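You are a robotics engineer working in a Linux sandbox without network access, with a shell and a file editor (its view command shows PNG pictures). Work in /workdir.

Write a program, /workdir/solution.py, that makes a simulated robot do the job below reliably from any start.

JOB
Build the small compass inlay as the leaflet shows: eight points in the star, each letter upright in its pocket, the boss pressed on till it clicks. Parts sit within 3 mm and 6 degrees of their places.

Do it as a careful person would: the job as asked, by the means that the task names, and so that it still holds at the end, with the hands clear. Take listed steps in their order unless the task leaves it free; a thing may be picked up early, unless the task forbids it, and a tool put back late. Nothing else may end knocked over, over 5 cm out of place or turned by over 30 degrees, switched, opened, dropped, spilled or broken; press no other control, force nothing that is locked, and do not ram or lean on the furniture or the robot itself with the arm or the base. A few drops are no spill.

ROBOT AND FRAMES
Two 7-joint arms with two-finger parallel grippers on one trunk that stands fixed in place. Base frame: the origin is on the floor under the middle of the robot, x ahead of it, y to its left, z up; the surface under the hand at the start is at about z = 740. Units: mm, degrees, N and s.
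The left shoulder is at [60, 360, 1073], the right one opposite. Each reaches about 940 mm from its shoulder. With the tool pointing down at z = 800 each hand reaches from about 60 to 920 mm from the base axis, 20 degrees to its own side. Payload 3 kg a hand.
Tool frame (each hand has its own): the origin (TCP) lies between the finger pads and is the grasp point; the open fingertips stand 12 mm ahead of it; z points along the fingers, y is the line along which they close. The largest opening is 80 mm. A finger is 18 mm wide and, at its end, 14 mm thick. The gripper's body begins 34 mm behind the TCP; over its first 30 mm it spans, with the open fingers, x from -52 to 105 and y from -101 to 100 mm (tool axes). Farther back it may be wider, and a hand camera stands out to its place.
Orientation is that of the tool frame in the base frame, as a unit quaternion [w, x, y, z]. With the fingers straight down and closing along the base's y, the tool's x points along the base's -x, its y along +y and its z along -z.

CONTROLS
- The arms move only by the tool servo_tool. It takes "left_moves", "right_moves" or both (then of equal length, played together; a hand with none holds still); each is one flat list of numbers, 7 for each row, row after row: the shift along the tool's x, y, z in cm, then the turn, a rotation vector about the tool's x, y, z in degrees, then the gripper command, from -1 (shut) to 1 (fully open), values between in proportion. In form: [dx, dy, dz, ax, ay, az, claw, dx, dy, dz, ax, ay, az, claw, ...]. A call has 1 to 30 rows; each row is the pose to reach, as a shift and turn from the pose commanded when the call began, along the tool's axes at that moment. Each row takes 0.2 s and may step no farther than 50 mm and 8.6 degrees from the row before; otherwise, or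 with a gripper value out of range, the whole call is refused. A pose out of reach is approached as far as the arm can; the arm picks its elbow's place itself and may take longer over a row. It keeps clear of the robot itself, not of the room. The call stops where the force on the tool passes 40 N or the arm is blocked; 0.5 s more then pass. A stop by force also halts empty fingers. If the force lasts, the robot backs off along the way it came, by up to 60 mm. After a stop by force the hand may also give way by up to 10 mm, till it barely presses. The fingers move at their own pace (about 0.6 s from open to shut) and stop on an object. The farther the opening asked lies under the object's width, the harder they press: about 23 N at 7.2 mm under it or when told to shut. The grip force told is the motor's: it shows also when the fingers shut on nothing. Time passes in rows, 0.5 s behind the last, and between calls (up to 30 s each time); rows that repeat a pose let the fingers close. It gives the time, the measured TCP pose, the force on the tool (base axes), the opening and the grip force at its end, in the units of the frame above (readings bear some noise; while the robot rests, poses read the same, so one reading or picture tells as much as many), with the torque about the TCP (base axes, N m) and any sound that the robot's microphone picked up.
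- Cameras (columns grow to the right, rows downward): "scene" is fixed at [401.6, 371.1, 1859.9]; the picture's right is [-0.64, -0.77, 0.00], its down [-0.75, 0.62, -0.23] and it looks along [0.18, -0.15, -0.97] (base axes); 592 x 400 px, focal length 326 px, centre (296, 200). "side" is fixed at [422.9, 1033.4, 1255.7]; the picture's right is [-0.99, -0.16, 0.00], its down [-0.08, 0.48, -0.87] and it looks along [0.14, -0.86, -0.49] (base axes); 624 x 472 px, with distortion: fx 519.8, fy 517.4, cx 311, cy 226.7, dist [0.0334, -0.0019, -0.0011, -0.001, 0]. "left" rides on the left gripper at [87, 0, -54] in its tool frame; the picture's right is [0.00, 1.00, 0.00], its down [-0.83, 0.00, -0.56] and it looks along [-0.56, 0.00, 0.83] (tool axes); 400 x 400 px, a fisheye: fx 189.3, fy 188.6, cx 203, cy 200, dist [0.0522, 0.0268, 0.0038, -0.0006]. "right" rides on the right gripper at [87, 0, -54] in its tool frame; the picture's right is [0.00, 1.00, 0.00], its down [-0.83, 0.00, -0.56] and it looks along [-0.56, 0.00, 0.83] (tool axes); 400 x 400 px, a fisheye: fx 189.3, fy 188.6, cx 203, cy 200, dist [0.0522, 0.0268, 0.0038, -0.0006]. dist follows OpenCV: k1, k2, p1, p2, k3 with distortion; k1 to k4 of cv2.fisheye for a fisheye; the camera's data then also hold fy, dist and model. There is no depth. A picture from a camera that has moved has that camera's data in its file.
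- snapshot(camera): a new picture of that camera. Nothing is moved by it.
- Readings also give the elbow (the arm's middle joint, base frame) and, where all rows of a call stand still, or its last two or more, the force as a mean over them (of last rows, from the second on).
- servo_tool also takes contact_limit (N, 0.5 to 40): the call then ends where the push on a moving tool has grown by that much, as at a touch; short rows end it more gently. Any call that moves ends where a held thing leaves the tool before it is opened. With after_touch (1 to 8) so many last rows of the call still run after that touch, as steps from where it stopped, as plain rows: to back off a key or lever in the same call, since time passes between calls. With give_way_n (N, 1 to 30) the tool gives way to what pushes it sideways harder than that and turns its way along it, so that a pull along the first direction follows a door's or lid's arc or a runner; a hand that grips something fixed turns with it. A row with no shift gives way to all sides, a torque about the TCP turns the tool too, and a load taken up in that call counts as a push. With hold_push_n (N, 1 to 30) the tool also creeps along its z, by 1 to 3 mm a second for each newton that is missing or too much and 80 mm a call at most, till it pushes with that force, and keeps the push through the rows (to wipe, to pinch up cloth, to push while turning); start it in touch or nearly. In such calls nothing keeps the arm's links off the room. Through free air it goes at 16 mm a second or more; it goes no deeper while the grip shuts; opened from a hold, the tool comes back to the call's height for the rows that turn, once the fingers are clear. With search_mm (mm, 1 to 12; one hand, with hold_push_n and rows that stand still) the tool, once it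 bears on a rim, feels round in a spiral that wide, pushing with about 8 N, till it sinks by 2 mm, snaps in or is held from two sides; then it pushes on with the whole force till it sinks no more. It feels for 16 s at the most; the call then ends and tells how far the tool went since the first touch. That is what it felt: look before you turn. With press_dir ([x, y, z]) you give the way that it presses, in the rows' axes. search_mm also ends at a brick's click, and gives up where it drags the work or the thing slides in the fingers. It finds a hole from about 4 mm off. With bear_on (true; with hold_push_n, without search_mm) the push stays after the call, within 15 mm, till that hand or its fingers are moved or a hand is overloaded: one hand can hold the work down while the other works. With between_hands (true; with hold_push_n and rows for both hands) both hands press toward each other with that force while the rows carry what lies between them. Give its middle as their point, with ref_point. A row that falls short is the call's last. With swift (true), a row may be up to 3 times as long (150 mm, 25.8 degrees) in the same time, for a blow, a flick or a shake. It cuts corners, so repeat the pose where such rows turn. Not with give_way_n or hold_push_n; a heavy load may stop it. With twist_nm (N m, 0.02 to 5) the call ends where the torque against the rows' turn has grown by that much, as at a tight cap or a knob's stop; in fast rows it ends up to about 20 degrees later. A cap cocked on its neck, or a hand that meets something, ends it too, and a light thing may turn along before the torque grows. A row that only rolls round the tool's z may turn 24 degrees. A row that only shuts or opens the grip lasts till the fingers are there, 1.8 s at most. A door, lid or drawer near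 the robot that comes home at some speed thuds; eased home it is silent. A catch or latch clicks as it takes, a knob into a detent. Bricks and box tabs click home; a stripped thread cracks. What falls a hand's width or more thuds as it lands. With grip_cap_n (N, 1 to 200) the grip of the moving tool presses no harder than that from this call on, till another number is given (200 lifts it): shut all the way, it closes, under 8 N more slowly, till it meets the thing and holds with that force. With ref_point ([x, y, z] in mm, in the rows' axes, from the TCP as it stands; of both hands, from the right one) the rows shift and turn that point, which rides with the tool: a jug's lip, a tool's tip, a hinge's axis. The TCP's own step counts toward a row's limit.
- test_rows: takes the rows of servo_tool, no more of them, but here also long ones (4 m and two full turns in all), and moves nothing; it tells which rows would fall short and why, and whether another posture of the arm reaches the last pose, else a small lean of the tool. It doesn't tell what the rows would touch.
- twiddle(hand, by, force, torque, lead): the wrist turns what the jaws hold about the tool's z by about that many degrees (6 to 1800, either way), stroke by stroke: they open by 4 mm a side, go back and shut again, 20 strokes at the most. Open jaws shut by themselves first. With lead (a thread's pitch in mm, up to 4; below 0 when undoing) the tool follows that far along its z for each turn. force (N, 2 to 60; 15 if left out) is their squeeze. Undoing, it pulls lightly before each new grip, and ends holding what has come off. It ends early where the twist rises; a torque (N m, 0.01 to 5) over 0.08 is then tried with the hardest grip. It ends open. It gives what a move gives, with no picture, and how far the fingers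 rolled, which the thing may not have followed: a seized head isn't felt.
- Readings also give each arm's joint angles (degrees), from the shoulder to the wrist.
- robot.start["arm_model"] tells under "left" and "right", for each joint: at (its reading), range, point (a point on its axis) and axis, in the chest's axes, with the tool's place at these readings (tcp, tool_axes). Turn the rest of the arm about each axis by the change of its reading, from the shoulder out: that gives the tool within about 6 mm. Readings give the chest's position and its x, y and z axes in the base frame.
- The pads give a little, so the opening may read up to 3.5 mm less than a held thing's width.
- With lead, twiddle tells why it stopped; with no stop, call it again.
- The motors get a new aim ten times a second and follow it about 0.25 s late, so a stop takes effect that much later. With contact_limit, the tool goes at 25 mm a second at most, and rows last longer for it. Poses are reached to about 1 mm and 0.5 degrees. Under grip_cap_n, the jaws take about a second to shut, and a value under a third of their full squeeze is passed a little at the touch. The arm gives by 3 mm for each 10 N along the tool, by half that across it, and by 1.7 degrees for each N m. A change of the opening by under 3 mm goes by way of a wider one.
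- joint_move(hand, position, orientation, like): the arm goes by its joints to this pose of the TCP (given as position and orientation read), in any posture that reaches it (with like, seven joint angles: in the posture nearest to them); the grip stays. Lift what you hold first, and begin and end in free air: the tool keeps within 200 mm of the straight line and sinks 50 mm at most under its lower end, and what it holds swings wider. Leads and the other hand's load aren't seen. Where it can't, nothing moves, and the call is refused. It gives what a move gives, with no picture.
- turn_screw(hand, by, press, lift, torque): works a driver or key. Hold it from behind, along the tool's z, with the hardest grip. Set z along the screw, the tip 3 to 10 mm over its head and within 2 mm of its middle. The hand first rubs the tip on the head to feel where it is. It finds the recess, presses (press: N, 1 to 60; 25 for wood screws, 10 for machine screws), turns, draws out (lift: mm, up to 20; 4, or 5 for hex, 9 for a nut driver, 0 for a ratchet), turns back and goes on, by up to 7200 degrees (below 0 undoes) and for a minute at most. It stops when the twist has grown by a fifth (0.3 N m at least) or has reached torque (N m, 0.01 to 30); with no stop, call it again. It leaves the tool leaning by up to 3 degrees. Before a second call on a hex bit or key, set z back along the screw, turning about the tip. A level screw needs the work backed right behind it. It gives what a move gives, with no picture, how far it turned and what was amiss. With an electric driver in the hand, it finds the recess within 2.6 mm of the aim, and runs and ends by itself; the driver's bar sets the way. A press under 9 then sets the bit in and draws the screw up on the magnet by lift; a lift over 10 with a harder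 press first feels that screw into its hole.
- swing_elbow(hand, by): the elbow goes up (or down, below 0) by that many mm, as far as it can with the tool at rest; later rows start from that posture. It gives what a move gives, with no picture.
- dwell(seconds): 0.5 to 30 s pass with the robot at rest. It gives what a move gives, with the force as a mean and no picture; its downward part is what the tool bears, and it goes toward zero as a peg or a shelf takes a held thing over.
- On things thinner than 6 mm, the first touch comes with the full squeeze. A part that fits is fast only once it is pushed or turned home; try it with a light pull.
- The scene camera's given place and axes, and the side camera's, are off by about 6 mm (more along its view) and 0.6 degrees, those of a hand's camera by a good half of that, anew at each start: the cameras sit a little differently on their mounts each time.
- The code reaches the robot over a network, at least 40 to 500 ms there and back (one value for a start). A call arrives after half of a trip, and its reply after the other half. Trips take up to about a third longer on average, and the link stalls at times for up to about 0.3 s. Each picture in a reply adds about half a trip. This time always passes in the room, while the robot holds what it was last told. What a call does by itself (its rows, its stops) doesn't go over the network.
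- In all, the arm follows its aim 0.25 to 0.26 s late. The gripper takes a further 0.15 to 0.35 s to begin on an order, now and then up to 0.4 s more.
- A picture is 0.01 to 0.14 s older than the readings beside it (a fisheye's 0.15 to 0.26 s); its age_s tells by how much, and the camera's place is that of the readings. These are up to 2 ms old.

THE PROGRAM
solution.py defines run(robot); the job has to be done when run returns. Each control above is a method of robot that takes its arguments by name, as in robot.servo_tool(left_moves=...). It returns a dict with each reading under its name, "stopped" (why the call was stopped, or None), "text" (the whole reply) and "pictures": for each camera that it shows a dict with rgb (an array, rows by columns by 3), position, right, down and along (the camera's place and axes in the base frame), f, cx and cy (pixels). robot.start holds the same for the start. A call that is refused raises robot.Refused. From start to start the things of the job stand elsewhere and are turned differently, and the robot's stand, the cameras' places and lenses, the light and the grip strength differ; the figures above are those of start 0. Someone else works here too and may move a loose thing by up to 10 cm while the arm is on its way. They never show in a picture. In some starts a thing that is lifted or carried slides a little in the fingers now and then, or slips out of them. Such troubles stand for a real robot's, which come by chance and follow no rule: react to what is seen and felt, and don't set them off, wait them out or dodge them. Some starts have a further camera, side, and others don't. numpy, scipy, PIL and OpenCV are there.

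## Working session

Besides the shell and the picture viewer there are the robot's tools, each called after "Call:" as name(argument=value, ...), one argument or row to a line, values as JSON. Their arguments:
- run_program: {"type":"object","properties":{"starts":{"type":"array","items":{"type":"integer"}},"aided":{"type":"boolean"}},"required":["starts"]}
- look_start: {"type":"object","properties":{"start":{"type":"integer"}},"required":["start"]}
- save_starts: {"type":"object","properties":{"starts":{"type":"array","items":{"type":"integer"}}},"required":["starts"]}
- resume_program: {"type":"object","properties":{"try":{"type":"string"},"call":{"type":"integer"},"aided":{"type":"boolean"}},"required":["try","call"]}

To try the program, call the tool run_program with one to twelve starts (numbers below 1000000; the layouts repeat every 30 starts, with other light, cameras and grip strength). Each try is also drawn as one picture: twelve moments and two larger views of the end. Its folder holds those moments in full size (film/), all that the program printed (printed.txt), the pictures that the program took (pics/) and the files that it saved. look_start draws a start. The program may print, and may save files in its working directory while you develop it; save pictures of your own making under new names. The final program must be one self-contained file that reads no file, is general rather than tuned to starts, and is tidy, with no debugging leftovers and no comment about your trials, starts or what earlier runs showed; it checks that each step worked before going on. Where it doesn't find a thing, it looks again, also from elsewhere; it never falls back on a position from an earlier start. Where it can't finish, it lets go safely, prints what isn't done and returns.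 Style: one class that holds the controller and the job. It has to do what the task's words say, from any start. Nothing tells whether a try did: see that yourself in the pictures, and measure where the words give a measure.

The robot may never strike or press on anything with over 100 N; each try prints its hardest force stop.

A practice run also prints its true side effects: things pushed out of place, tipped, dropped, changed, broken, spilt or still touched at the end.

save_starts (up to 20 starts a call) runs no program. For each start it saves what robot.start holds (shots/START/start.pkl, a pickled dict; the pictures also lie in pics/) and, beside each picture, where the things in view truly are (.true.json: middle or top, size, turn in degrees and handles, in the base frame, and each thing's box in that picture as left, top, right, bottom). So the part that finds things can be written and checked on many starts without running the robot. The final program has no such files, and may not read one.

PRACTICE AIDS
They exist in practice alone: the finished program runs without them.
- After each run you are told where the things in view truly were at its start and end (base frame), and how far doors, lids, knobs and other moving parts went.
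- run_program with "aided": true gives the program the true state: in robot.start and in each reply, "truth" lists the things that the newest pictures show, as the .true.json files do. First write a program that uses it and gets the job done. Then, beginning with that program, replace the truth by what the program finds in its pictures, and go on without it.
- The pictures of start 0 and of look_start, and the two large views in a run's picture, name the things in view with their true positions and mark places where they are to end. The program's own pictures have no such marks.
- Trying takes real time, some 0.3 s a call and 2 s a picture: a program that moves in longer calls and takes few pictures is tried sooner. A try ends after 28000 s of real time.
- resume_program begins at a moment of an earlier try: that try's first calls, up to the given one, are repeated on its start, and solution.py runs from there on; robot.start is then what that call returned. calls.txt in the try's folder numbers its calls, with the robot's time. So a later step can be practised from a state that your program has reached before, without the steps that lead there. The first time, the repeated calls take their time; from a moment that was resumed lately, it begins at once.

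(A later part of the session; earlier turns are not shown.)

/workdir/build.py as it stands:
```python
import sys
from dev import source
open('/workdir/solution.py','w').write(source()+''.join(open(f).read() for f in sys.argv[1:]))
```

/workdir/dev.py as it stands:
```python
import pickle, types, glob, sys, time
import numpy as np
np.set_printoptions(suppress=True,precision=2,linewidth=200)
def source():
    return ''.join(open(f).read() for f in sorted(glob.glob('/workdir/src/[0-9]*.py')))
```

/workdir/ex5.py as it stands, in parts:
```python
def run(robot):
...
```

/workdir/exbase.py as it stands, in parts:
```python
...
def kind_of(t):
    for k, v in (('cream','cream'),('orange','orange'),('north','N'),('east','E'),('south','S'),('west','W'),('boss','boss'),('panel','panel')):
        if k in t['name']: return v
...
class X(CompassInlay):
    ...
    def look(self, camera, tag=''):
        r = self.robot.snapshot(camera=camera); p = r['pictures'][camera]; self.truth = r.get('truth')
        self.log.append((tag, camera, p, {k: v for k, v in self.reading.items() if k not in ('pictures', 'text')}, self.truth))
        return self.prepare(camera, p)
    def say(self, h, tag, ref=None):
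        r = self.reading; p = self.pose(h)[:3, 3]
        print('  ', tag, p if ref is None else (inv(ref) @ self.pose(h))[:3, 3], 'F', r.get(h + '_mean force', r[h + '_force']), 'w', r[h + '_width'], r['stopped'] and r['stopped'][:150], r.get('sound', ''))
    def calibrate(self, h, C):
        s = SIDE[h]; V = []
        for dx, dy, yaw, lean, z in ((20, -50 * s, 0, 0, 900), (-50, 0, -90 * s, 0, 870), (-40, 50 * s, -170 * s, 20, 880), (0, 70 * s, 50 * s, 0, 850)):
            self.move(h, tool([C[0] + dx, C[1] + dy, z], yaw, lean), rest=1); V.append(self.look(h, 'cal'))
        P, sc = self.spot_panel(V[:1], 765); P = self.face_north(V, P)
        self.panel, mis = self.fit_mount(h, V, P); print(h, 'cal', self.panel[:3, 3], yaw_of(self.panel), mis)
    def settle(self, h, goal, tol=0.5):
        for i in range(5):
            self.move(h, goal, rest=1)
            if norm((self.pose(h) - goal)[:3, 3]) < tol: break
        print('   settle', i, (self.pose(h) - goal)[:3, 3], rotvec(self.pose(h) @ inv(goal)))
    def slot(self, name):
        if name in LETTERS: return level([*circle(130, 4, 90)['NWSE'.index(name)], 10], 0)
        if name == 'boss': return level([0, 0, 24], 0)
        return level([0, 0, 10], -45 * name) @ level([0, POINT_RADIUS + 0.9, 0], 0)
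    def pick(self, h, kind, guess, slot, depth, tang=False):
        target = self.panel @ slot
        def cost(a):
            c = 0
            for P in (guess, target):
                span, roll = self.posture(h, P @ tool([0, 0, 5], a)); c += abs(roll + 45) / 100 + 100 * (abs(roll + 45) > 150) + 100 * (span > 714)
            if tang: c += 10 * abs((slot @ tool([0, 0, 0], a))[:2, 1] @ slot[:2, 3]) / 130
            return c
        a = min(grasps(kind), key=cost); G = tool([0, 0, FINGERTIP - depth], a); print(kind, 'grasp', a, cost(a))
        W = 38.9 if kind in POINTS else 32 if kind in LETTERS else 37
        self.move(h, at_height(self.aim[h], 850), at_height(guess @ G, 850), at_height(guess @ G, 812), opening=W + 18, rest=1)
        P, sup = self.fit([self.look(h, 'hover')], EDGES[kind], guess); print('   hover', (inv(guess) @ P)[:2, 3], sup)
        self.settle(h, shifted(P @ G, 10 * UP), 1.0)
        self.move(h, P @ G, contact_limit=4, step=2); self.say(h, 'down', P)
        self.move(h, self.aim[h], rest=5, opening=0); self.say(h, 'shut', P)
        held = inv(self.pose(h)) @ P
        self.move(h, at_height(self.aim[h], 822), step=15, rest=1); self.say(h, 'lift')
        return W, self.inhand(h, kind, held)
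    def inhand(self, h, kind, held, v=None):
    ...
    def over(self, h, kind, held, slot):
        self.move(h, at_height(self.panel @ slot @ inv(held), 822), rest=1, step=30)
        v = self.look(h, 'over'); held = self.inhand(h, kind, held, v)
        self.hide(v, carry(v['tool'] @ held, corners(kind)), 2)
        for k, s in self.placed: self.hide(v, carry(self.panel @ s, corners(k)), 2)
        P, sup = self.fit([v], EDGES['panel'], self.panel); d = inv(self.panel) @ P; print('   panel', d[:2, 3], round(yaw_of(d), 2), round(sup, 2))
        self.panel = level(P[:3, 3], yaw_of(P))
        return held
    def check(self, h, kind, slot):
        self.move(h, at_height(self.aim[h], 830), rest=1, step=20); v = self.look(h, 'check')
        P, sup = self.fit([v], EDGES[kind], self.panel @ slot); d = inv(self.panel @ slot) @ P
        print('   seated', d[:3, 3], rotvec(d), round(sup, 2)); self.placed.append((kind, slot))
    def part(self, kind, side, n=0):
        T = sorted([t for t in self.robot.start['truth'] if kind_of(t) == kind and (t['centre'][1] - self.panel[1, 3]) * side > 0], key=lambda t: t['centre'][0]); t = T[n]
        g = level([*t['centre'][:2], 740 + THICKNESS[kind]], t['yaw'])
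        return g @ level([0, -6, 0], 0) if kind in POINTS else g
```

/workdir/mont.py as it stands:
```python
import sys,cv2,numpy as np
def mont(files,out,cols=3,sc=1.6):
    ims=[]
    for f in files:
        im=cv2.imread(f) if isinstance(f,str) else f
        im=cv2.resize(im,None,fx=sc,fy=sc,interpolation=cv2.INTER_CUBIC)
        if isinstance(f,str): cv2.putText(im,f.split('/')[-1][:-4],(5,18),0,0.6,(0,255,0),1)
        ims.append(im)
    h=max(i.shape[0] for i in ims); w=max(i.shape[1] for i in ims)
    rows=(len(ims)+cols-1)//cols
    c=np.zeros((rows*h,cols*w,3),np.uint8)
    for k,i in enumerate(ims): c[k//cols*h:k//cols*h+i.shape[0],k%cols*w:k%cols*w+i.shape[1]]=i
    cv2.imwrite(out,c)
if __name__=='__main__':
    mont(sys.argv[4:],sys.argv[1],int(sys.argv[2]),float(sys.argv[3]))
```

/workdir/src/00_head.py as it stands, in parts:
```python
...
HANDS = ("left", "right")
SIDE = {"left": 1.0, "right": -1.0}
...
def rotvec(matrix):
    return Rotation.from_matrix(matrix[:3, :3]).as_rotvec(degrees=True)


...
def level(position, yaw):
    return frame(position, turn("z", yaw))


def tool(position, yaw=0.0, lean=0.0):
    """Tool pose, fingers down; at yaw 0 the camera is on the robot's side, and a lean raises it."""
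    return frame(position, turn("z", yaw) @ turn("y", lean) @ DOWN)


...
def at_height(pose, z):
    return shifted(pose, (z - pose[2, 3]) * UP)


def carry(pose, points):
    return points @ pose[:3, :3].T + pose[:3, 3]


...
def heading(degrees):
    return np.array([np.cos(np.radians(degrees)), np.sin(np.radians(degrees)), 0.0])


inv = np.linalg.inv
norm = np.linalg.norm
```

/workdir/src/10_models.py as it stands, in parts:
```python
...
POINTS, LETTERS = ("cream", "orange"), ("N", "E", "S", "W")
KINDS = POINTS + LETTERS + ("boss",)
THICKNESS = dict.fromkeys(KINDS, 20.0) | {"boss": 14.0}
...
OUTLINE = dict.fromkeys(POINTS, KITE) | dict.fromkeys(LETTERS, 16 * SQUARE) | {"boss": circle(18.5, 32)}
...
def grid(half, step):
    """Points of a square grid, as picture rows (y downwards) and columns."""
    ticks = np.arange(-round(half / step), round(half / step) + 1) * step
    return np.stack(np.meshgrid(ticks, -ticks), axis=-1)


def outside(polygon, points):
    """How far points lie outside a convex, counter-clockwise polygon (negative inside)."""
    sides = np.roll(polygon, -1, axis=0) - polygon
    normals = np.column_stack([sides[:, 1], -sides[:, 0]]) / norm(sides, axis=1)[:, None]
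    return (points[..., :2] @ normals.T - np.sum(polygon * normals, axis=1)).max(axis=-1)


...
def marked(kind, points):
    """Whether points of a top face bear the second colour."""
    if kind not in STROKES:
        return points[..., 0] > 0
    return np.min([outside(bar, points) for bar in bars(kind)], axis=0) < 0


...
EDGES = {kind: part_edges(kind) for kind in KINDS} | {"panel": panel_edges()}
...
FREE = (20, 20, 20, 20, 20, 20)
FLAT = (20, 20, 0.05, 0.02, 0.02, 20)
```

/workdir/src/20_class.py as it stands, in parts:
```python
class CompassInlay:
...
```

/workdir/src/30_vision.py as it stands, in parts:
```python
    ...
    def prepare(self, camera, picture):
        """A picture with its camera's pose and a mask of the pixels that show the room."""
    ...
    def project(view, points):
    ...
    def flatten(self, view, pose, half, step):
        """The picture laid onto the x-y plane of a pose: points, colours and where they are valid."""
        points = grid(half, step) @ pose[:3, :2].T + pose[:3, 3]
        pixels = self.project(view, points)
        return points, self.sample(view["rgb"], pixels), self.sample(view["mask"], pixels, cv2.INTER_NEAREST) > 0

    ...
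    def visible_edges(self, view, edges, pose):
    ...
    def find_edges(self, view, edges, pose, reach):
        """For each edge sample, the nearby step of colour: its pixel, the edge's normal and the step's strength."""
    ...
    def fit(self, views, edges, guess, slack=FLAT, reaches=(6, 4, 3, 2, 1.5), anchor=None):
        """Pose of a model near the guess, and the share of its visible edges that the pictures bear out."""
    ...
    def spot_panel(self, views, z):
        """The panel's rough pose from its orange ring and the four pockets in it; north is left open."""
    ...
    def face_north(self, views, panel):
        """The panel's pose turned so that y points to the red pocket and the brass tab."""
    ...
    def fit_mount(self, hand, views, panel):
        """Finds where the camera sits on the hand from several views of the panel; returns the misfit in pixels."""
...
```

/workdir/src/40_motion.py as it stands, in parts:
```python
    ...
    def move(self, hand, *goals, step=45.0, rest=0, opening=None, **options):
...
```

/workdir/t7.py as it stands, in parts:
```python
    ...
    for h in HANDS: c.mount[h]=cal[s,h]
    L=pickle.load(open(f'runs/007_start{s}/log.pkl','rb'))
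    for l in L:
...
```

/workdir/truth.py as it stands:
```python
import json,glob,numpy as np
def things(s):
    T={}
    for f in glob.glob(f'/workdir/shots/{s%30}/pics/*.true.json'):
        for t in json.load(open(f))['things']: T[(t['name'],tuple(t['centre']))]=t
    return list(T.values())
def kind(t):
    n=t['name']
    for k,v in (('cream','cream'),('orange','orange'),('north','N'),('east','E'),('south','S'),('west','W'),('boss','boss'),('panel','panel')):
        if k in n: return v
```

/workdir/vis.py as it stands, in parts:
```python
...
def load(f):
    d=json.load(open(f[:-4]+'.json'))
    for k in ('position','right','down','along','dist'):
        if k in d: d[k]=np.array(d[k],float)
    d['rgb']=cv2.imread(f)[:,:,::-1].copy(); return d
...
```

```bash
cd /workdir; head -30 runs/009_start25/printed.txt | cut -c1-170; cat > ov.py <<'E'
from dev import *
exec(source())
from mont import mont
L=pickle.load(open(sys.argv[1]+'/log.pkl','rb'))
print([(i,l[0]) for i,l in enumerate(L)])
ims=[]
for i in map(int,sys.argv[2:]):
    im=L[i][2]['rgb'][20:340,:,::-1].copy(); cv2.putText(im,f'{i} {L[i][0]}',(3,12),0,.45,(0,255,0),1); ims.append(im)
if ims: mont(ims,'v/a.png',4 if len(ims)>6 else 3,1.0)
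E
python ov.py runs/009_start25 4 5 6 9 10 11 15 16 17 18 20 21
```

```text
right cal [615.95  43.06 765.  ] -90.49901388553629 0.3293277486893449
cream grasp 247.5 1.2611893735963393
   hover [-0.04  1.07] 0.4296695007221035
   settle 2 [-0.25 -0.45  0.8 ] [ 0.    0.11 -0.01]
   down [-0.8  -0.82  5.  ] F [0.0, 0.2, -0.1] w 57.1 None 
   shut [-0.41 -0.65  5.  ] F [0.02, 0.16, 0.04] w 0.0 None 
   lift [ 662.  -177.6  822.6] F [-0.8, -0.2, -0.4] w 0.0 None 
   inhand [-0.24  0.8  -0.  ] [-0.    0.    0.23] 0.32
   inhand [-0.89 -0.25 -1.54] [ 1.09 -1.77  0.47] 0.39
   inhand [-0.38 -0.15 -0.  ] [-0.01 -0.01 -0.36] 0.25
   inhand [-1.04 -0.82  0.02] [-5.05  0.77  0.32] 0.28
   panel [-0.65  0.05] 0.21 0.98
   settle 4 [-0.06  0.6   0.76] [-0.17 -0.28 -0.34]
   down [-3.89  0.27 -0.87] F [-0.3, 0.2, 0.0] w 0.0 None 
   out [ 2.31 -1.23 -1.85] F [0.7, -0.3, 0.9] w 0.0 None 
   open [ 2.31 -1.24 -1.75] F [0.04, -0.01, -0.22] w 44.9 None 
   seated [-1.61 -5.3  -0.  ] [-0.    0.   -0.16] 0.41
cream grasp 247.5 1.2991414242353785
   hover [ 0.52 -0.34] 0.740394537499295
   settle 4 [-0.82  0.65  0.6 ] [ 0.07 -0.09 -0.13]
   down [ 0.47 -1.41  5.3 ] F [0.3, -0.1, -0.1] w 57.0 None 
   shut [ 0.47 -1.41  5.4 ] F [-0.06, 0.17, 0.22] w 37.9 None 
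   lift [ 790.8 -293.5  821.7] F [0.3, 0.2, 0.4] w 0.1 stopped in row 5 (right hand): the held thing left the tool; the commanded pose is now the measured one 
   inhand [ 0.85  0.66 -0.01] [-0.01 -0.   -0.36] 0.39
   inhand [1.16 1.15 1.68] [-0.65  3.18 -1.36] 0.42
   inhand [-0.83 -1.12  0.  ] [-0.01  0.01 -0.31] 0.22
   inhand [-2.34 -1.83 -3.44] [-0.41  0.99 -1.66] 0.2
   panel [ 0.2  -0.48] 0.05 0.99
   settle 2 [-0.28  0.13 -0.08] [-0.01 -0.02 -0.06]
   down [-3.28  1.79 -0.72] F [1.0, -0.1, -0.3] w 0.1 None 
[(0, 'cal'), (1, 'cal'), (2, 'cal'), (3, 'cal'), (4, 'hover'), (5, 'held'), (6, 'over'), (7, 'in'), (8, 'check'), (9, 'hover'), (10, 'held'), (11, 'over'), (12, 'in'), (13, 'check'), (14, 'hover'), (15, 'held'), (16, 'over'), (17, 'in'), (18, 'in'), (19, 'check'), (20, 'hover'), (21, 'held'), (22, 'over'), (23, 'in'), (24, 'check')]
```

View /workdir/v/a.png

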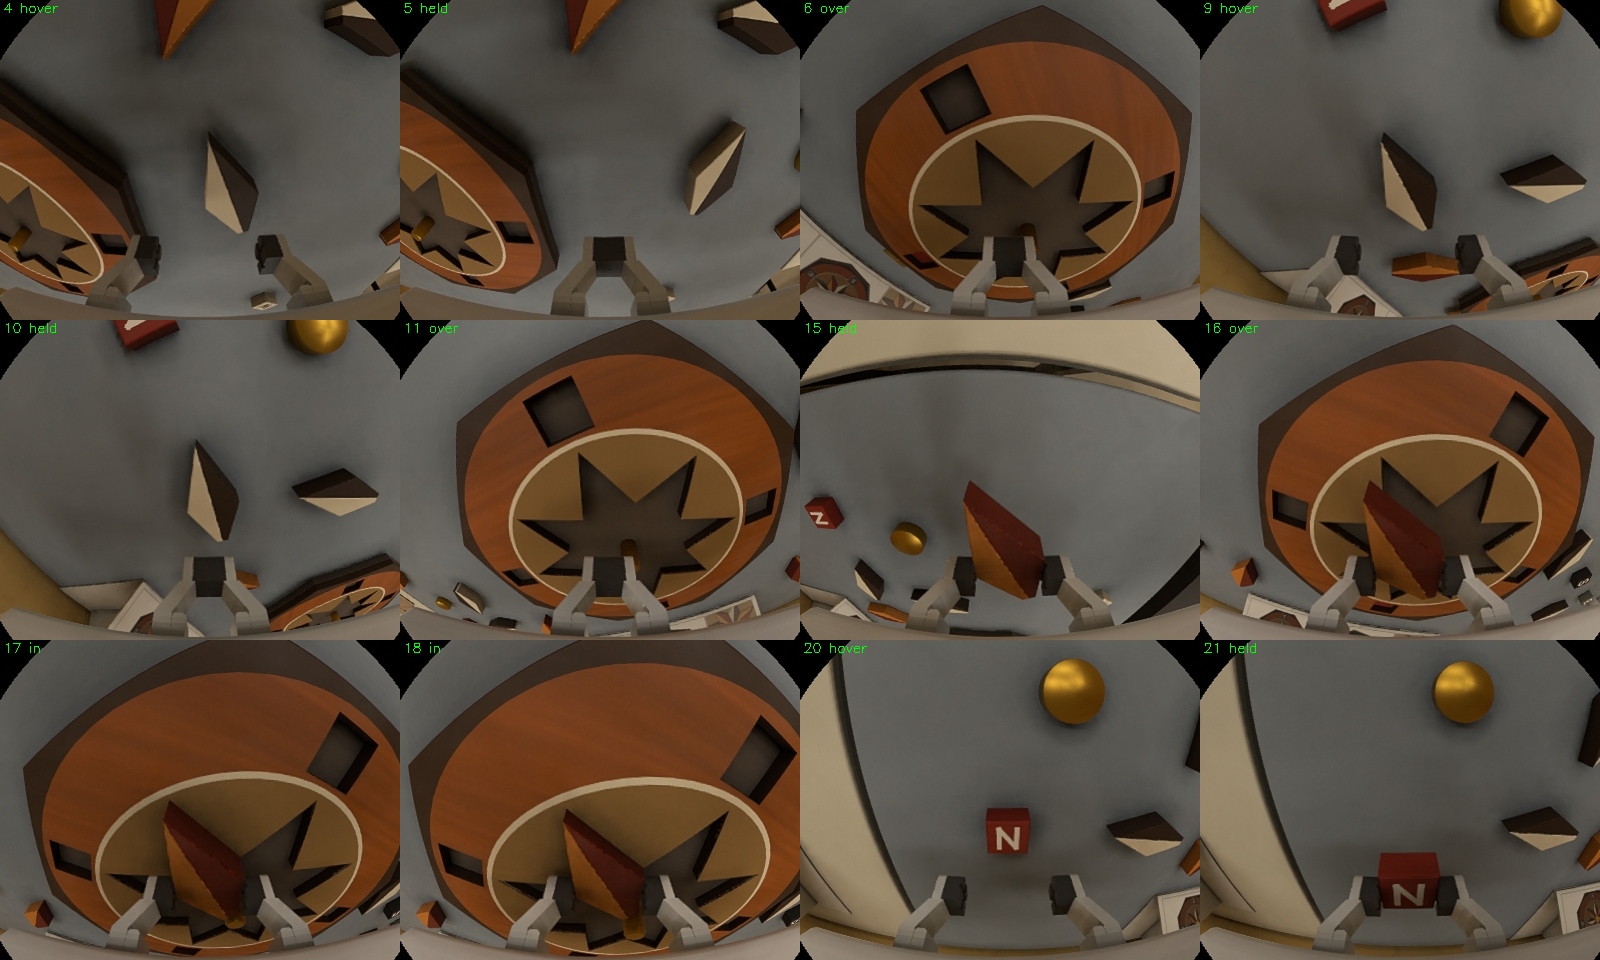

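```bash
cd /workdir; cat > an.py <<'E'
from dev import *
exec(source())
from truth import kind
def session(run):
    s=int(run.split('start')[1])%30
    st=pickle.load(open(f'shots/{s}/start.pkl','rb')); c=CompassInlay(types.SimpleNamespace(start=st))
    L=pickle.load(open(run+'/log.pkl','rb'))
    def view(i):
        c.reading=L[i][3]; return c.prepare(L[i][1],L[i][2])
    for h in HANDS:
        V=[view(i) for i,l in enumerate(L) if l[0]=='cal' and l[1]==h]
        if V:
            P,sc=c.spot_panel(V[:1],765); P=c.face_north(V,P); c.panel,mis=c.fit_mount(h,V,P)
    return c,L,view
def truepose(t):
    k=kind(t)
    if k=='panel': return level(np.array(t['centre'])-14*heading(t['yaw']+90)+[0,0,765-t['centre'][2]],t['yaw'])
    g=level([*t['centre'][:2],t['centre'][2]-10+THICKNESS[k]],t['yaw'])
    return g@level([0,-6,0],0) if k in POINTS else g
def overlay(c,v,edges,P,size=120,sc=4,reach=1.5):
    sh=c.visible_edges(v,edges,P); px,n,stg=c.find_edges(v,sh,P,reach); pr=c.project(v,carry(P,sh['point']))
    m=np.round((pr.min(0)+pr.max(0))/2-size/2).astype(int).clip(0,400-size)
    im=cv2.resize(np.clip(v['rgb'][m[1]:m[1]+size,m[0]:m[0]+size,::-1]*1.5*(0.6+.4*v['mask'][m[1]:m[1]+size,m[0]:m[0]+size,None]),0,255).astype(np.uint8),None,fx=sc,fy=sc,interpolation=cv2.INTER_CUBIC)
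    for p,q,s in zip(pr,px,stg):
        a=np.round((p-m+.5)*sc-.5).astype(int); b=np.round((q-m+.5)*sc-.5).astype(int)
        cv2.line(im,tuple(a),tuple(b),(0,255,0) if s>.1 else (0,255,255) if s>.03 else (255,0,255),1); im[a[1]%len(im),a[0]%len(im)]=255
    return im
E
cat > t9.py <<'E'
from an import *
c,L,view=session('runs/009_start25'); ims=[]
print(inv(c.nominal_mount['right'])@c.mount['right'])
for i,k in ((4,'cream'),(20,'N'),(21,'N'),(15,'orange'),(19,'orange'),(24,'N')):
    v=view(i); t=min([t for t in L[i][4] if kind(t)==k],key=lambda t:norm(np.array(t['centre'])-v['tool'][:3,3])); g=truepose(t)
    P,sup=c.fit([v],EDGES[k],g,FREE if L[i][0]=='held' else FLAT); print(i,k,t['centre'],(inv(g)@P)[:3,3],rotvec(inv(g)@P),sup)
    ims.append(overlay(c,v,EDGES[k],P,120 if k in POINTS else 80,4 if k in POINTS else 6))
cv2.imwrite('v/a.png',np.vstack([np.hstack(ims[:3]),np.hstack(ims[3:])]))
E
python t9.py
```

```text
[[ 1.   -0.01 -0.01 -2.3 ]
 [ 0.01  1.   -0.01 -1.02]
 [ 0.01  0.01  1.   -3.93]
 [ 0.    0.    0.    1.  ]]
4 cream [672.0, -236.0, 750.0] [ 0.13  0.11 -0.  ] [0.   0.   2.27] 0.3513333749875989
20 N [788.0, -435.0, 750.0] [ 0.57  2.36 -0.  ] [ 0.   -0.   -0.79] 0.7471264367816092
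21 N [788.0, -434.0, 806.0] [-0.18 -3.09 -1.72] [ 0.31 -0.15 -0.96] 0.9097744360902256
15 orange [585.0, -465.0, 807.0] [-1.11 -0.9  -2.09] [-1.63  0.34  0.66] 0.8584545339311821
19 orange [575.0, 2.0, 765.0] [-0.25 -0.26 -0.  ] [ 0.   -0.    0.01] 0.909720622040146
24 N [745.0, 43.0, 765.0] [-0.15  0.49  0.  ] [ 0.   -0.   -0.87] 0.8604264688389055
```

View /workdir/v/a.png

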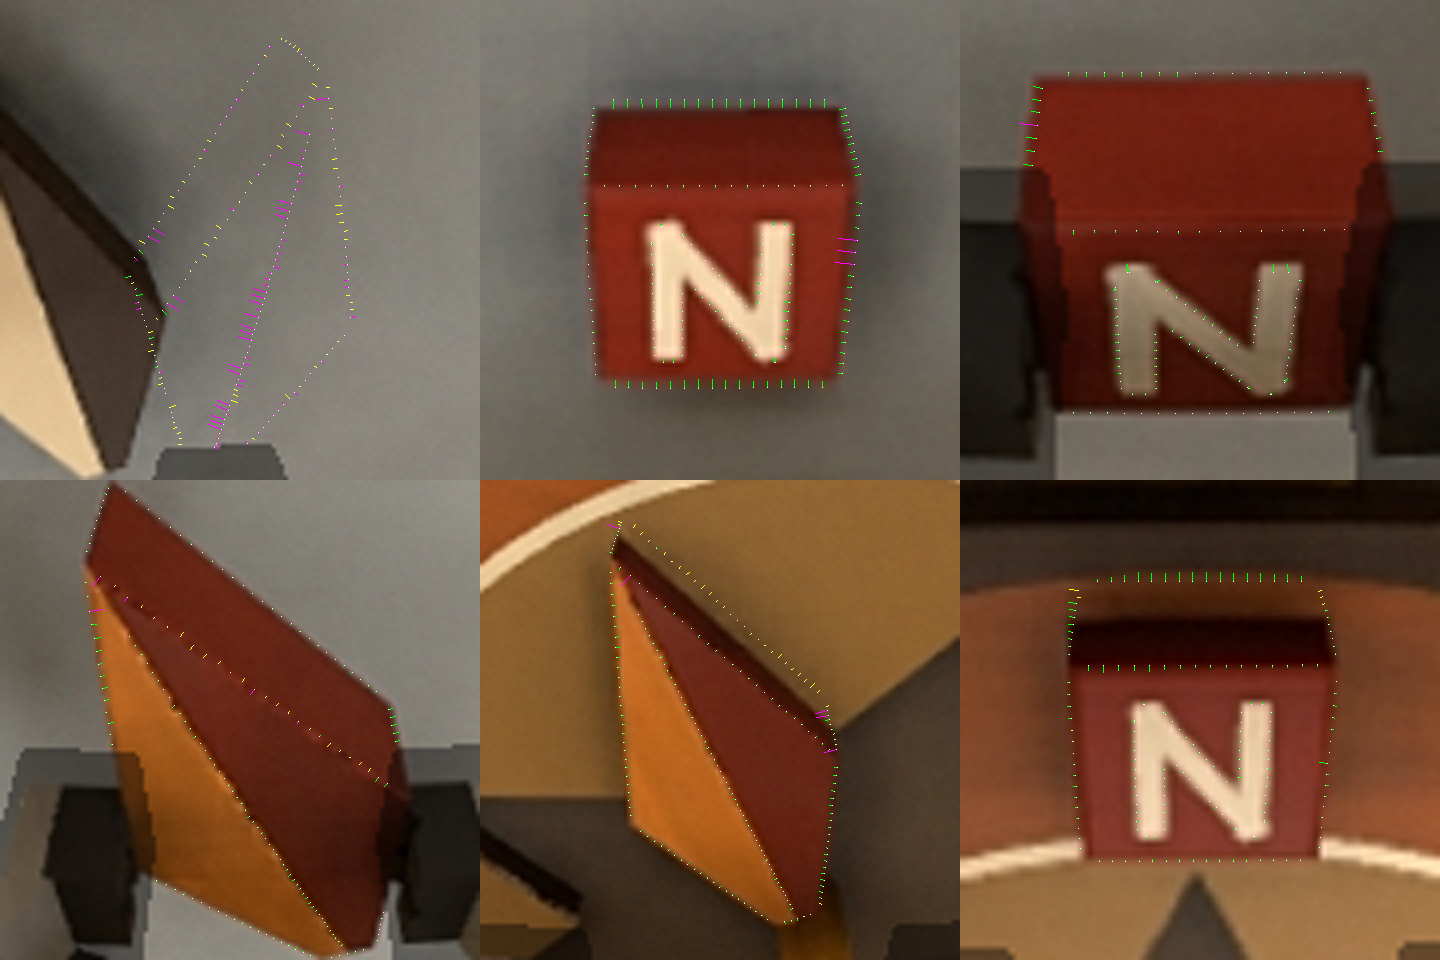

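```bash
cd /workdir; python - <<'E'
s=open('exbase.py').read()
s=s.replace("yaw, lean), rest=1); V.append","yaw, lean), rest=4); V.append")
s=s.replace("opening=W + 18, rest=1)","opening=W + 18, rest=1); self.look(h, 'hover0'); self.robot.dwell(seconds=0.5)")
s=s.replace("self.say(h, 'lift')","self.say(h, 'lift')\n        if abs(self.reading[h + '_width'] - W) > 4: raise RuntimeError('lost')")
s=s.replace("822), rest=1, step=30)","822), rest=4, step=30)\n        if self.reading[h + '_width'] < 20: raise RuntimeError('lost')").replace("830), rest=1, step=20)","830), rest=4, step=20)")
s=s.replace("for k, s in self.placed: self.hide","for k, s in self.placed: self.hide")
a=s.index("    def part(self")
s=s[:a]+'''    def part(self, kind, h):
        self.look('scene', 'scene'); side = SIDE[h]
        T = sorted([t for t in self.truth if kind_of(t) == kind and t['centre'][2] < 755], key=lambda t: -t['centre'][1] * side); t = T[0]
        g = level([*t['centre'][:2], 740 + THICKNESS[kind]], t['yaw'])
        return g @ level([0, -6, 0], 0) if kind in POINTS else g
    def note(self):
        print('     ', [l[:110] for l in self.reading['text'].split('\\n')[1:] if not l.startswith(('left', 'right_', 'right j', 'clock', 'chest', 'stopped'))])
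'''
s=s.replace("if name == 'boss': return level([0, 0, 24], 0)","if name == 'boss': return level([0, 0, 24], 0)")
s=s.replace("c += 10 * abs(","c += 10 * abs(")
open('exbase.py','w').write(s)
E
cat > ex6.py <<'E'
def one(c, h, kind, name):
    slot = c.slot(name); W, held = c.pick(h, kind, c.part(kind, h), slot, {'orange': 6.5, 'boss': 9}.get(kind, 8), kind in LETTERS)
    held = c.over(h, kind, held, slot); S = c.panel @ slot
    at = lambda y, z: S @ level([0, y, z], 0) @ inv(held)
    if kind == 'cream':
        c.settle(h, at(-2.7, 13), 0.8)
        c.move(h, at(-2.7, 1), contact_limit=3, step=1.5); c.say(h, 'down', at(0, 0))
        c.move(h, at(3, 1), contact_limit=2, step=1); c.say(h, 'out', at(0, 0))
    else:
        y, z0, z1 = {'orange': (1.5, 23, 7), 'boss': (0, 12, 2)}.get(kind, (0, 13, 5))
        c.settle(h, at(y, z0), 0.8)
        c.move(h, at(y, z1), contact_limit=3, step=1.5); c.say(h, 'down', at(0, 0))
        c.move(h, c.aim[h], rest=3, hold_push_n=8 if kind != 'boss' else 20, search_mm=4); c.say(h, 'search', at(0, 0)); c.note()
    c.look(h, 'in')
    c.move(h, c.aim[h], opening=W + 6, rest=4)
    c.check(h, kind, slot)
def run(robot):
    c = X(robot); c.placed = []
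    pan = [t for t in robot.start['truth'] if 'panel' in t['name']][0]
    C = np.array(pan['centre']) - 14 * heading(pan['yaw'] + 90)
    park = lambda h: c.move(h, at_height(c.aim[h], 950), tool([380, 480 * SIDE[h], 1020]))
    park('left'); c.calibrate('right', C); park('right'); c.calibrate('left', C); park('left')
    R, L = 'right', 'left'; last = None
    try:
        for h, kind, name in ((R, 'cream', 2), (R, 'cream', 4), (L, 'cream', 0), (L, 'cream', 6), (L, 'orange', 7), (L, 'orange', 5), (R, 'orange', 1), (R, 'orange', 3), (R, 'N', 'N'), (R, 'W', 'W'), (L, 'E', 'E'), (L, 'S', 'S'), (R, 'boss', 'boss')):
            if last not in (None, h): park(last)
            last = h
            for k in range(3):
                try: one(c, h, kind, name); break
                except RuntimeError: park(h)
        park(last)
    finally:
        pickle.dump(c.log, open('log.pkl', 'wb'))
        print('.' * 1500)
E
python build.py exbase.py ex6.py
```

```text
(no output)
```

Call:
run_program(
  starts=[25],
  aided=true,
)

```text
start 25: the program ran to its end; ended at 538 s after 336 calls; force stops 0; side effects: none; picture: runs/010_start25/film.png
truly, at the start (base frame, mm): routed inlay panel middle [630.0, 43.0, 762.0], turned -90.0 degrees; cream compass point middle [577.0, 250.0, 750.0], turned -83.0 degrees; cream compass point middle [793.0, -301.0, 750.0], turned -174.0 degrees; cream compass point middle [669.0, -177.0, 750.0], turned -70.0 degrees; cream compass point middle [734.0, 439.0, 750.0], turned -125.0 degrees; orange compass point middle [586.0, -464.0, 750.0], turned -154.0 degrees; orange compass point middle [847.0, 310.0, 750.0], turned -72.0 degrees; orange compass point middle [803.0, -174.0, 750.0], turned 70.0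 degrees; orange compass point middle [491.0, 442.0, 750.0], turned 91.0 degrees; north letter tile middle [788.0, -435.0, 750.0], turned 94.0 degrees; east letter tile middle [671.0, 526.0, 750.0], turned 66.0 degrees; south letter tile middle [610.0, 369.0, 750.0], turned 51.0 degrees; west letter tile middle [420.0, -270.0, 750.0], turned 49.0 degrees; brass center boss middle [685.0, -404.0, 750.0], turned -129.0 degrees
truly, at the end (base frame, mm): routed inlay panel middle [629.0, 42.0, 762.0], turned -91.0 degrees; cream compass point middle [615.0, 99.0, 765.0], turned -1.0 degrees; cream compass point middle [615.0, -14.0, 765.0], turned 179.0 degrees; cream compass point middle [558.0, 44.0, 765.0], turned 89.0 degrees; cream compass point middle [672.0, 42.0, 765.0], turned -91.0 degrees; orange compass point middle [656.0, 1.0, 765.0], turned -136.0 degrees; orange compass point middle [574.0, 84.0, 765.0], turned 44.0 degrees; orange compass point middle [574.0, 3.0, 765.0], turned 134.0 degrees; orange compass point middle [657.0, 83.0, 765.0], turned -46.0 degrees; north letter tile middle [745.0, 41.0, 765.0], turned -91.0 degrees; east letter tile middle [614.0, -88.0, 765.0], turned -91.0 degrees; south letter tile middle [485.0, 44.0, 765.0], turned -92.0 degrees; west letter tile middle [616.0, 172.0, 765.0], turned -91.0 degrees; brass center boss middle [615.0, 42.0, 785.0], turned -85.0 degrees; black clamp knob middle [603.0, 585.0, 751.0], turned 90.0 degrees; sample box lid flap middle [603.0, -644.0, 741.0], turned to 0.0 degrees (shut 90.0, open 0.0)
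truly, parts that move: sample box lid flap turns from 90 (shut) to 0 (open) degrees: 0 at the start, 0 to 0 on the way, 0 at the end; sample box left lid wing turns from 90 (shut) to 0 (open) degrees: 0 at the start, 0 to 0 on the way, 0 at the end; sample box lid turns from 90 (shut) to 0 (open) degrees: 0 at the start, 0 to 0 on the way, 0 at the end; sample box right lid wing turns from 90 (shut) to 0 (open) degrees: 0 at the start, 0 to 0 on the way, 0 at the end
boss grasp 180 0.18519132715782774
   hover [1.35 0.23] 0.9313725490196079
   settle 4 [-0.02 -0.5  -0.8 ] [ 0.26 -0.01 -0.05]
   down [-1.3   0.43  1.8 ] F [0.0, -0.3, 0.7] w 55.1 None 
   shut [-0.74  0.25  1.7 ] F [-0.08, 0.04, 0.05] w 37.1 None 
   lift [ 684.6 -405.2  822.9] F [-0.9, 0.4, -0.6] w 37.1 None 
   inhand [-0.26  0.09  0.1 ] [-0.03  0.13  0.01] 0.97
   inhand [0.53 0.17 0.77] [-0.56  0.2   0.65] 0.97
   inhand [-0.03  0.23  0.03] [ 0.05  0.04 -0.  ] 0.88
   inhand [0.34 0.18 0.36] [ 0.17  0.09 -0.25] 0.85
   panel [-0.35 -0.94] 3.72 0.89
   settle 1 [ 0.05  0.04 -0.38] [-0.05  0.1  -0.02]
   down [ 0.17 -0.14 -2.12] F [0.2, -0.2, -0.8] w 37.1 None 
   search [-0.03 -0.36  0.78] F [-1.37, -2.87, 8.51] w 37.1 stopped in row 4 (right hand): it sank and bears again, or is held from two sides; the commanded pose is now the measured one 
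      ['the right tool went since the first touch: [-0.2, 0.0, -2.4]', 'heard: snap']
   seated [0.04 0.39 0.  ] [ 0.    0.   -2.59] 0.73
............................................................................................................................................................................................................................................................................................................................................................................................................................................................................................................................................................................................................................................................................................................................................................................................................................................................................................................................................................................................................................................................................................................................................................................................................................................................................................................................................................................................................................................................................................................................................................
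```

```bash
cd /workdir; grep -v -E 'inhand|settle|lift|^\.\.\.' runs/010_start25/printed.txt | sed 's/stopped in row//; s/; the comm.*//; s/the force on the tool changed by as much as was asked/TOUCH/; s/it sank and bears again, or is held from two sides/SANK/; s/(right hand)//; s/(left hand)//; s/the right tool went since the first touch//; s/the left tool went since the first touch//' | grep -v -E '^   (down|shut) .* w (5[0-9]|49|37.[5-9] None|31.. None|38.. None)' | cut -c1-110 | head -100; tail -3 runs/010_start25/calls.txt | cut -c1-200; ls runs/010_start25/film
```

```text
right cal [615.5   43.27 765.  ] -89.9590839428173 0.23317219479828563
left cal [615.72  43.32 765.  ] -90.09760174005844 0.23088035440572433
cream grasp 247.5 0.33355285618732666
   hover [-0.22  0.46] 0.8865512775544503
   panel [ 0.5  -0.35] 0.15 0.97
   out [ 0.43 -0.47 -1.09] F [0.4, -0.1, 0.3] w 37.8  7 : TOUCH
   seated [-0.31  0.71 -0.  ] [ 0.   -0.   -0.01] 0.87
cream grasp 67.5 1.3810271389462239
   hover [-0.24 -0.2 ] 0.85
   panel [-0.22  0.35] 0.04 0.99
   out [ 0.77 -0.74 -1.03] F [-0.8, 0.5, -0.6] w 37.8  4 : TOUCH
   seated [ 0.69 -0.27 -0.  ] [-0.    0.   -0.02] 0.73
cream grasp 67.5 0.6966850303673181
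   hover [-0.65 -0.14] 0.7802845266461372
   panel [-0.32  0.24] -0.18 0.97
   out [ 0.32 -0.74 -0.16] F [-0.6, 0.4, -0.9] w 37.7  5 : TOUCH
   seated [ 0.39 -1.23 -0.  ] [-0.    0.    0.03] 0.77
cream grasp 292.5 0.9616294609432031
   hover [-0.06  0.14] 0.9402985074626866
   panel [-0.    0.12] -0.04 0.98
   out [-0.29 -0.03 -1.76] F [-0.1, -0.9, 0.3] w 38.0  5 : TOUCH
   seated [-0.75  1.5  -0.  ] [ 0.    0.   -0.18] 0.8
orange grasp 247.5 1.0018607899359857
   hover [0.12 0.31] 0.9104477611940298
   panel [ 0.07 -0.24] 0.07 0.99
   down [ 1.19 -0.31 -9.12] F [-1.1, 1.3, -0.8] w 37.8  11 : TOUCH
   search [-1.31 -0.8  -7.32] F [-1.79, 0.28, 6.9] w 37.8  4 : SANK
      [': [-2.4, -0.4, -1.4]']
   seated [ 0.04 -0.93  0.  ] [-0.   -0.   -0.18] 0.7
orange grasp 247.5 1.4148429297366887
   hover [-0.51 -0.79] 0.9303482587064676
   panel [-0.17  0.04] -0.04 0.99
   down [ 0.69 -0.3  -9.31] F [0.6, -0.7, 0.3] w 37.9  11 : TOUCH
   search [-0.39 -1.07 -5.9 ] F [0.3, -1.82, 6.87] w 37.9  4 : SANK
      [': [-0.5, -1.0, -3.0]']
   seated [-0.45  0.24 -0.  ] [ 0.  -0.  -0.1] 0.65
orange grasp 247.5 0.9479551911533177
   hover [0.82 0.54] 0.9054726368159204
   panel [ 0.55 -0.15] 0.15 0.99
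   down [ 1.64 -0.6  -9.01] F [0.9, 0.7, 0.4] w 38.1  11 : TOUCH
   search [-1.44 -0.71 -6.08] F [0.23, 1.77, 7.17] w 38.1  4 : SANK
      [': [-1.4, 2.5, -2.4]']
   seated [-0.38  0.49 -0.  ] [ 0.   -0.   -0.25] 0.92
orange grasp 292.5 0.6896799833079164
   hover [-0.89  1.14] 0.9751243781094527
   panel [-0.1  -0.38] 0.01 0.98
   down [ 0.77 -1.59 -9.71] F [-1.3, 0.4, 0.6] w 37.6  11 : TOUCH
   search [-1.64 -0.14 -4.81] F [-0.37, -0.12, 7.25] w 37.6 None 
      [': [0.3, 2.1, -0.7]']
   seated [ 0.52 -0.42 -0.  ] [-0.   -0.    0.86] 0.78
N grasp 270 1.3970583684414224
   hover [-0.25  0.92] 0.8850574712643678
   panel [0.29 0.81] 0.02 0.91
   down [-0.03 -0.31 -9.36] F [3.0, -0.9, 0.1] w 30.9  4 : TOUCH
   search [ 0.33  2.4  -3.67] F [0.36, -0.82, 6.51] w 30.9  4 : SANK
      [': [0.0, -2.9, -0.2]']
   seated [2.14 0.18 0.  ] [ 0.   0.  -1.6] 0.8
W grasp 90 11.686633185797163
   hover [-0.57 -1.31] 0.7595580764885607
   shut [ 0.08 -1.77  5.5 ] F [-0.06, -0.08, -0.28] w 30.9 None 
   panel [ 0.89 -0.69] -0.59 1.0
   down [-0.93  0.67 -9.24] F [-1.1, 0.6, 0.9] w 30.9  4 : TOUCH
   search [ 1.35  0.16 -5.83] F [-0.71, 0.49, 7.16] w 30.9  4 : SANK
      [': [-1.8, -1.2, -2.6]']
   seated [ 0.35 -1.53 -0.  ] [-0.   -0.    0.52] 0.82
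E grasp 0 1.023593834838775
   hover [-0.79 -0.11] 0.790696067813163
   panel [0.04 0.44] -0.0 1.0
   down [ 0.56  0.83 -8.59] F [-1.2, 0.1, 0.2] w 31.1  6 : TOUCH
   search [0.65 0.42 0.01] F [-1.52, 0.04, 4.69] w 31.1  4 : SANK
      [': [-0.4, 0.0, -8.6]']
   seated [-0.92 -0.04 -0.  ] [-0.    0.    0.33] 0.7
S grasp 270 1.0392008531014747
   hover [0.51 0.6 ] 0.9098122760126021
   shut [-1.28  0.84  7.3 ] F [0.04, -0.08, 0.14] w 30.9 None 
   panel [ 0.48 -0.22] -0.15 1.0
   down [-0.21 -0.05 -5.25] F [-0.7, -0.6, -0.1] w 30.9 None 
   search [-0.61 -0.64  0.25] F [0.84, -0.02, 7.44] w 30.9 None 
      [': [-0.5, 0.4, -0.1]']
   seated [-0.59 -0.38  0.  ] [-0.   -0.   -1.28] 0.84
boss grasp 180 0.18519132715782774
   hover [1.35 0.23] 0.9313725490196079
   shut [-0.74  0.25  1.7 ] F [-0.08, 0.04, 0.05] w 37.1 None 
   panel [-0.35 -0.94] 3.72 0.89
   down [ 0.17 -0.14 -2.12] F [0.2, -0.2, -0.8] w 37.1 None 
   search [-0.03 -0.36  0.78] F [-1.37, -2.87, 8.51] w 37.1  4 : SANK
      [': [-0.2, 0.0, -2.4]', 'heard: snap']
   seated [0.04 0.39 0.  ] [ 0.    0.   -2.59] 0.73
334 532.9 s servo_tool
335 532.9 s snapshot
336 537.5 s servo_tool
00_0s.png
01_43s.png
02_62s.png
03_90s.png
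04_133s.png
05_162s.png
06_206s.png
07_256s.png
08_345s.png
09_435s.png
10_487s.png
11_538s.png
```

View /workdir/runs/010_start25/film/11_538s.png

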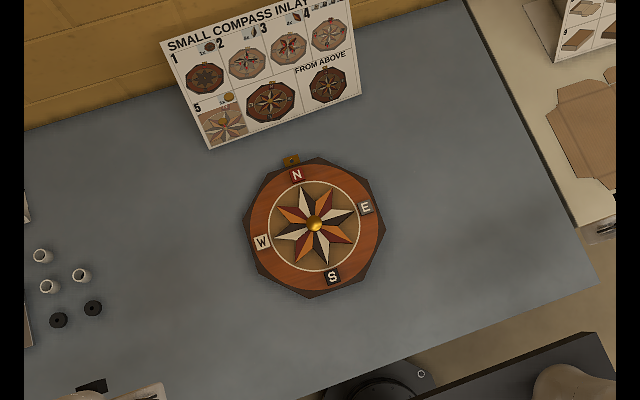

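```bash
cd /workdir; python - <<'E'
import pickle
L=pickle.load(open('runs/010_start25/log.pkl','rb'))
r=[l for l in L if l[0]=='in'][-1][3]
print([k for k in r if not k.startswith(('left','right'))], {k:r[k] for k in r if not k.startswith(('left','right','truth','chest'))})
E
```

```text
['stopped', 'clock', 'the right tool went since the first touch', 'chest position', 'chest axes', 'heard', 'stopped in row 4 (right hand)', 'truth'] {'stopped': 'stopped in row 4 (right hand): it sank and bears again, or is held from two sides; the commanded pose is now the measured one', 'clock': 528.7, 'the right tool went since the first touch': [-0.2, 0.0, -2.4], 'heard': 'snap', 'stopped in row 4 (right hand)': 'it sank and bears again, or is held from two sides; the commanded pose is now the measured one'}
```

```bash
cd /workdir; cat > t10.py <<'E'
from an import *
from truth import things
cal=pickle.load(open('cal.pkl','rb'))
C={k:[] for k in KINDS}; TB=[]
for s in (0,1,3,11,19,23,26):
    st=pickle.load(open(f'shots/{s}/start.pkl','rb')); c=CompassInlay(types.SimpleNamespace(start=st))
    for h in HANDS: c.mount[h]=cal[s,h]
    L=pickle.load(open(f'runs/007_start{s}/log.pkl','rb'))
    for l in L:
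        if l[0]!='survey': continue
        c.reading=l[3]; v=c.prepare(l[1],l[2])
        pts,col,val=c.flatten(v,level([*v['tool'][:2,3],740],0),200,4); tb=np.median(col[val],0); TB.append(np.r_[tb[1],tb/tb[1]])
        for t in things(s):
            k=kind(t)
            if k not in KINDS: continue
            g=truepose(t)
            if norm(g[:2,3]-v['pose'][:2,3])>170: continue
            P,sup=c.fit([v],EDGES[k],g,reaches=(3,2,1.5))
            G=grid(50,.5); _,col,val=c.flatten(v,P,50,.5); ins=outside(OUTLINE[k],G)<-2.5
            if not val[ins].all() or sup<.6: continue
            m=marked(k,G).astype(np.uint8); a=ins&(cv2.dilate(m,np.ones((7,7)))==0); b=ins&(cv2.erode(m,np.ones((5,5)))>0)
            C[k].append(np.r_[col[a].mean(0)/tb,col[b].mean(0)/tb])
print(np.percentile(TB,[0,50,100],axis=0))
for k in KINDS: A=np.array(C[k]); print(k,len(A),np.median(A,0),'gain sd',np.log(A.sum(1)).std().round(2),'rest',(A/A.sum(1)[:,None]*A.sum(1).mean()).std(0))
for s in range(30):
    T=things(s); p=truepose([t for t in T if kind(t)=='panel'][0]); ls=[t for t in T if t['name']=='leaflet']
    if not ls: print(s,'none',end='|'); continue
    l=min(ls,key=lambda t:abs(t['centre'][1]-p[1,3])); F=level(l['centre'],l['yaw'])@level([0,-96,0],0)
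    q=[(carry(inv(F),np.array(t['centre'],float))[:2]) for t in T if kind(t) in KINDS]
    d=min(np.hypot(max(abs(a[0])-210,0),min(a[1],0)) for a in q)
    print(s,F[:2,3].round(),l['yaw'],'pan',carry(inv(F),p[:3,3])[:2].round(),'part',int(d),end=' | ')
E
python t10.py
```

```text
[[ 66.56   0.96   1.     0.9 ]
 [ 89.75   1.02   1.     0.93]
 [125.     1.08   1.     0.98]]
cream 23 [1.87 1.67 1.39 0.53 0.4  0.31] gain sd 0.08 rest [0.06 0.04 0.03 0.03 0.04 0.05]
orange 33 [1.65 0.97 0.41 0.94 0.4  0.28] gain sd 0.1 rest [0.06 0.02 0.03 0.02 0.03 0.05]
N 7 [1.07 0.44 0.32 1.95 1.71 1.55] gain sd 0.07 rest [0.02 0.03 0.05 0.05 0.03 0.03]
E 9 [1.02 0.92 0.79 1.94 1.8  1.59] gain sd 0.09 rest [0.04 0.04 0.04 0.04 0.04 0.05]
S 9 [0.42 0.36 0.3  1.86 1.73 1.56] gain sd 0.11 rest [0.06 0.06 0.06 0.05 0.05 0.06]
W 8 [1.88 1.7  1.42 0.74 0.59 0.42] gain sd 0.03 rest [0.07 0.06 0.04 0.05 0.06 0.07]
boss 7 [1.59 1.2  0.39 1.19 0.81 0.17] gain sd 0.08 rest [0.34 0.33 0.17 0.37 0.32 0.15]
0 none|1 none|2 none|3 none|4 none|5 [895.  25.] -92.0 pan [   1. -235.] part 74 | 6 none|7 none|8 none|9 none|10 none|11 none|12 none|13 none|14 none|15 none|16 none|17 none|18 none|19 [856.  86.] -103.0 pan [ 114. -237.] part 83 | 20 [907.   4.] -90.0 pan [  22. -238.] part 107 | 21 [944.  15.] -89.0 pan [ -28. -225.] part 100 | 22 none|23 none|24 [926.  33.] -90.0 pan [ -11. -253.] part 57 | 25 none|26 none|27 none|28 none|29 none|
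```

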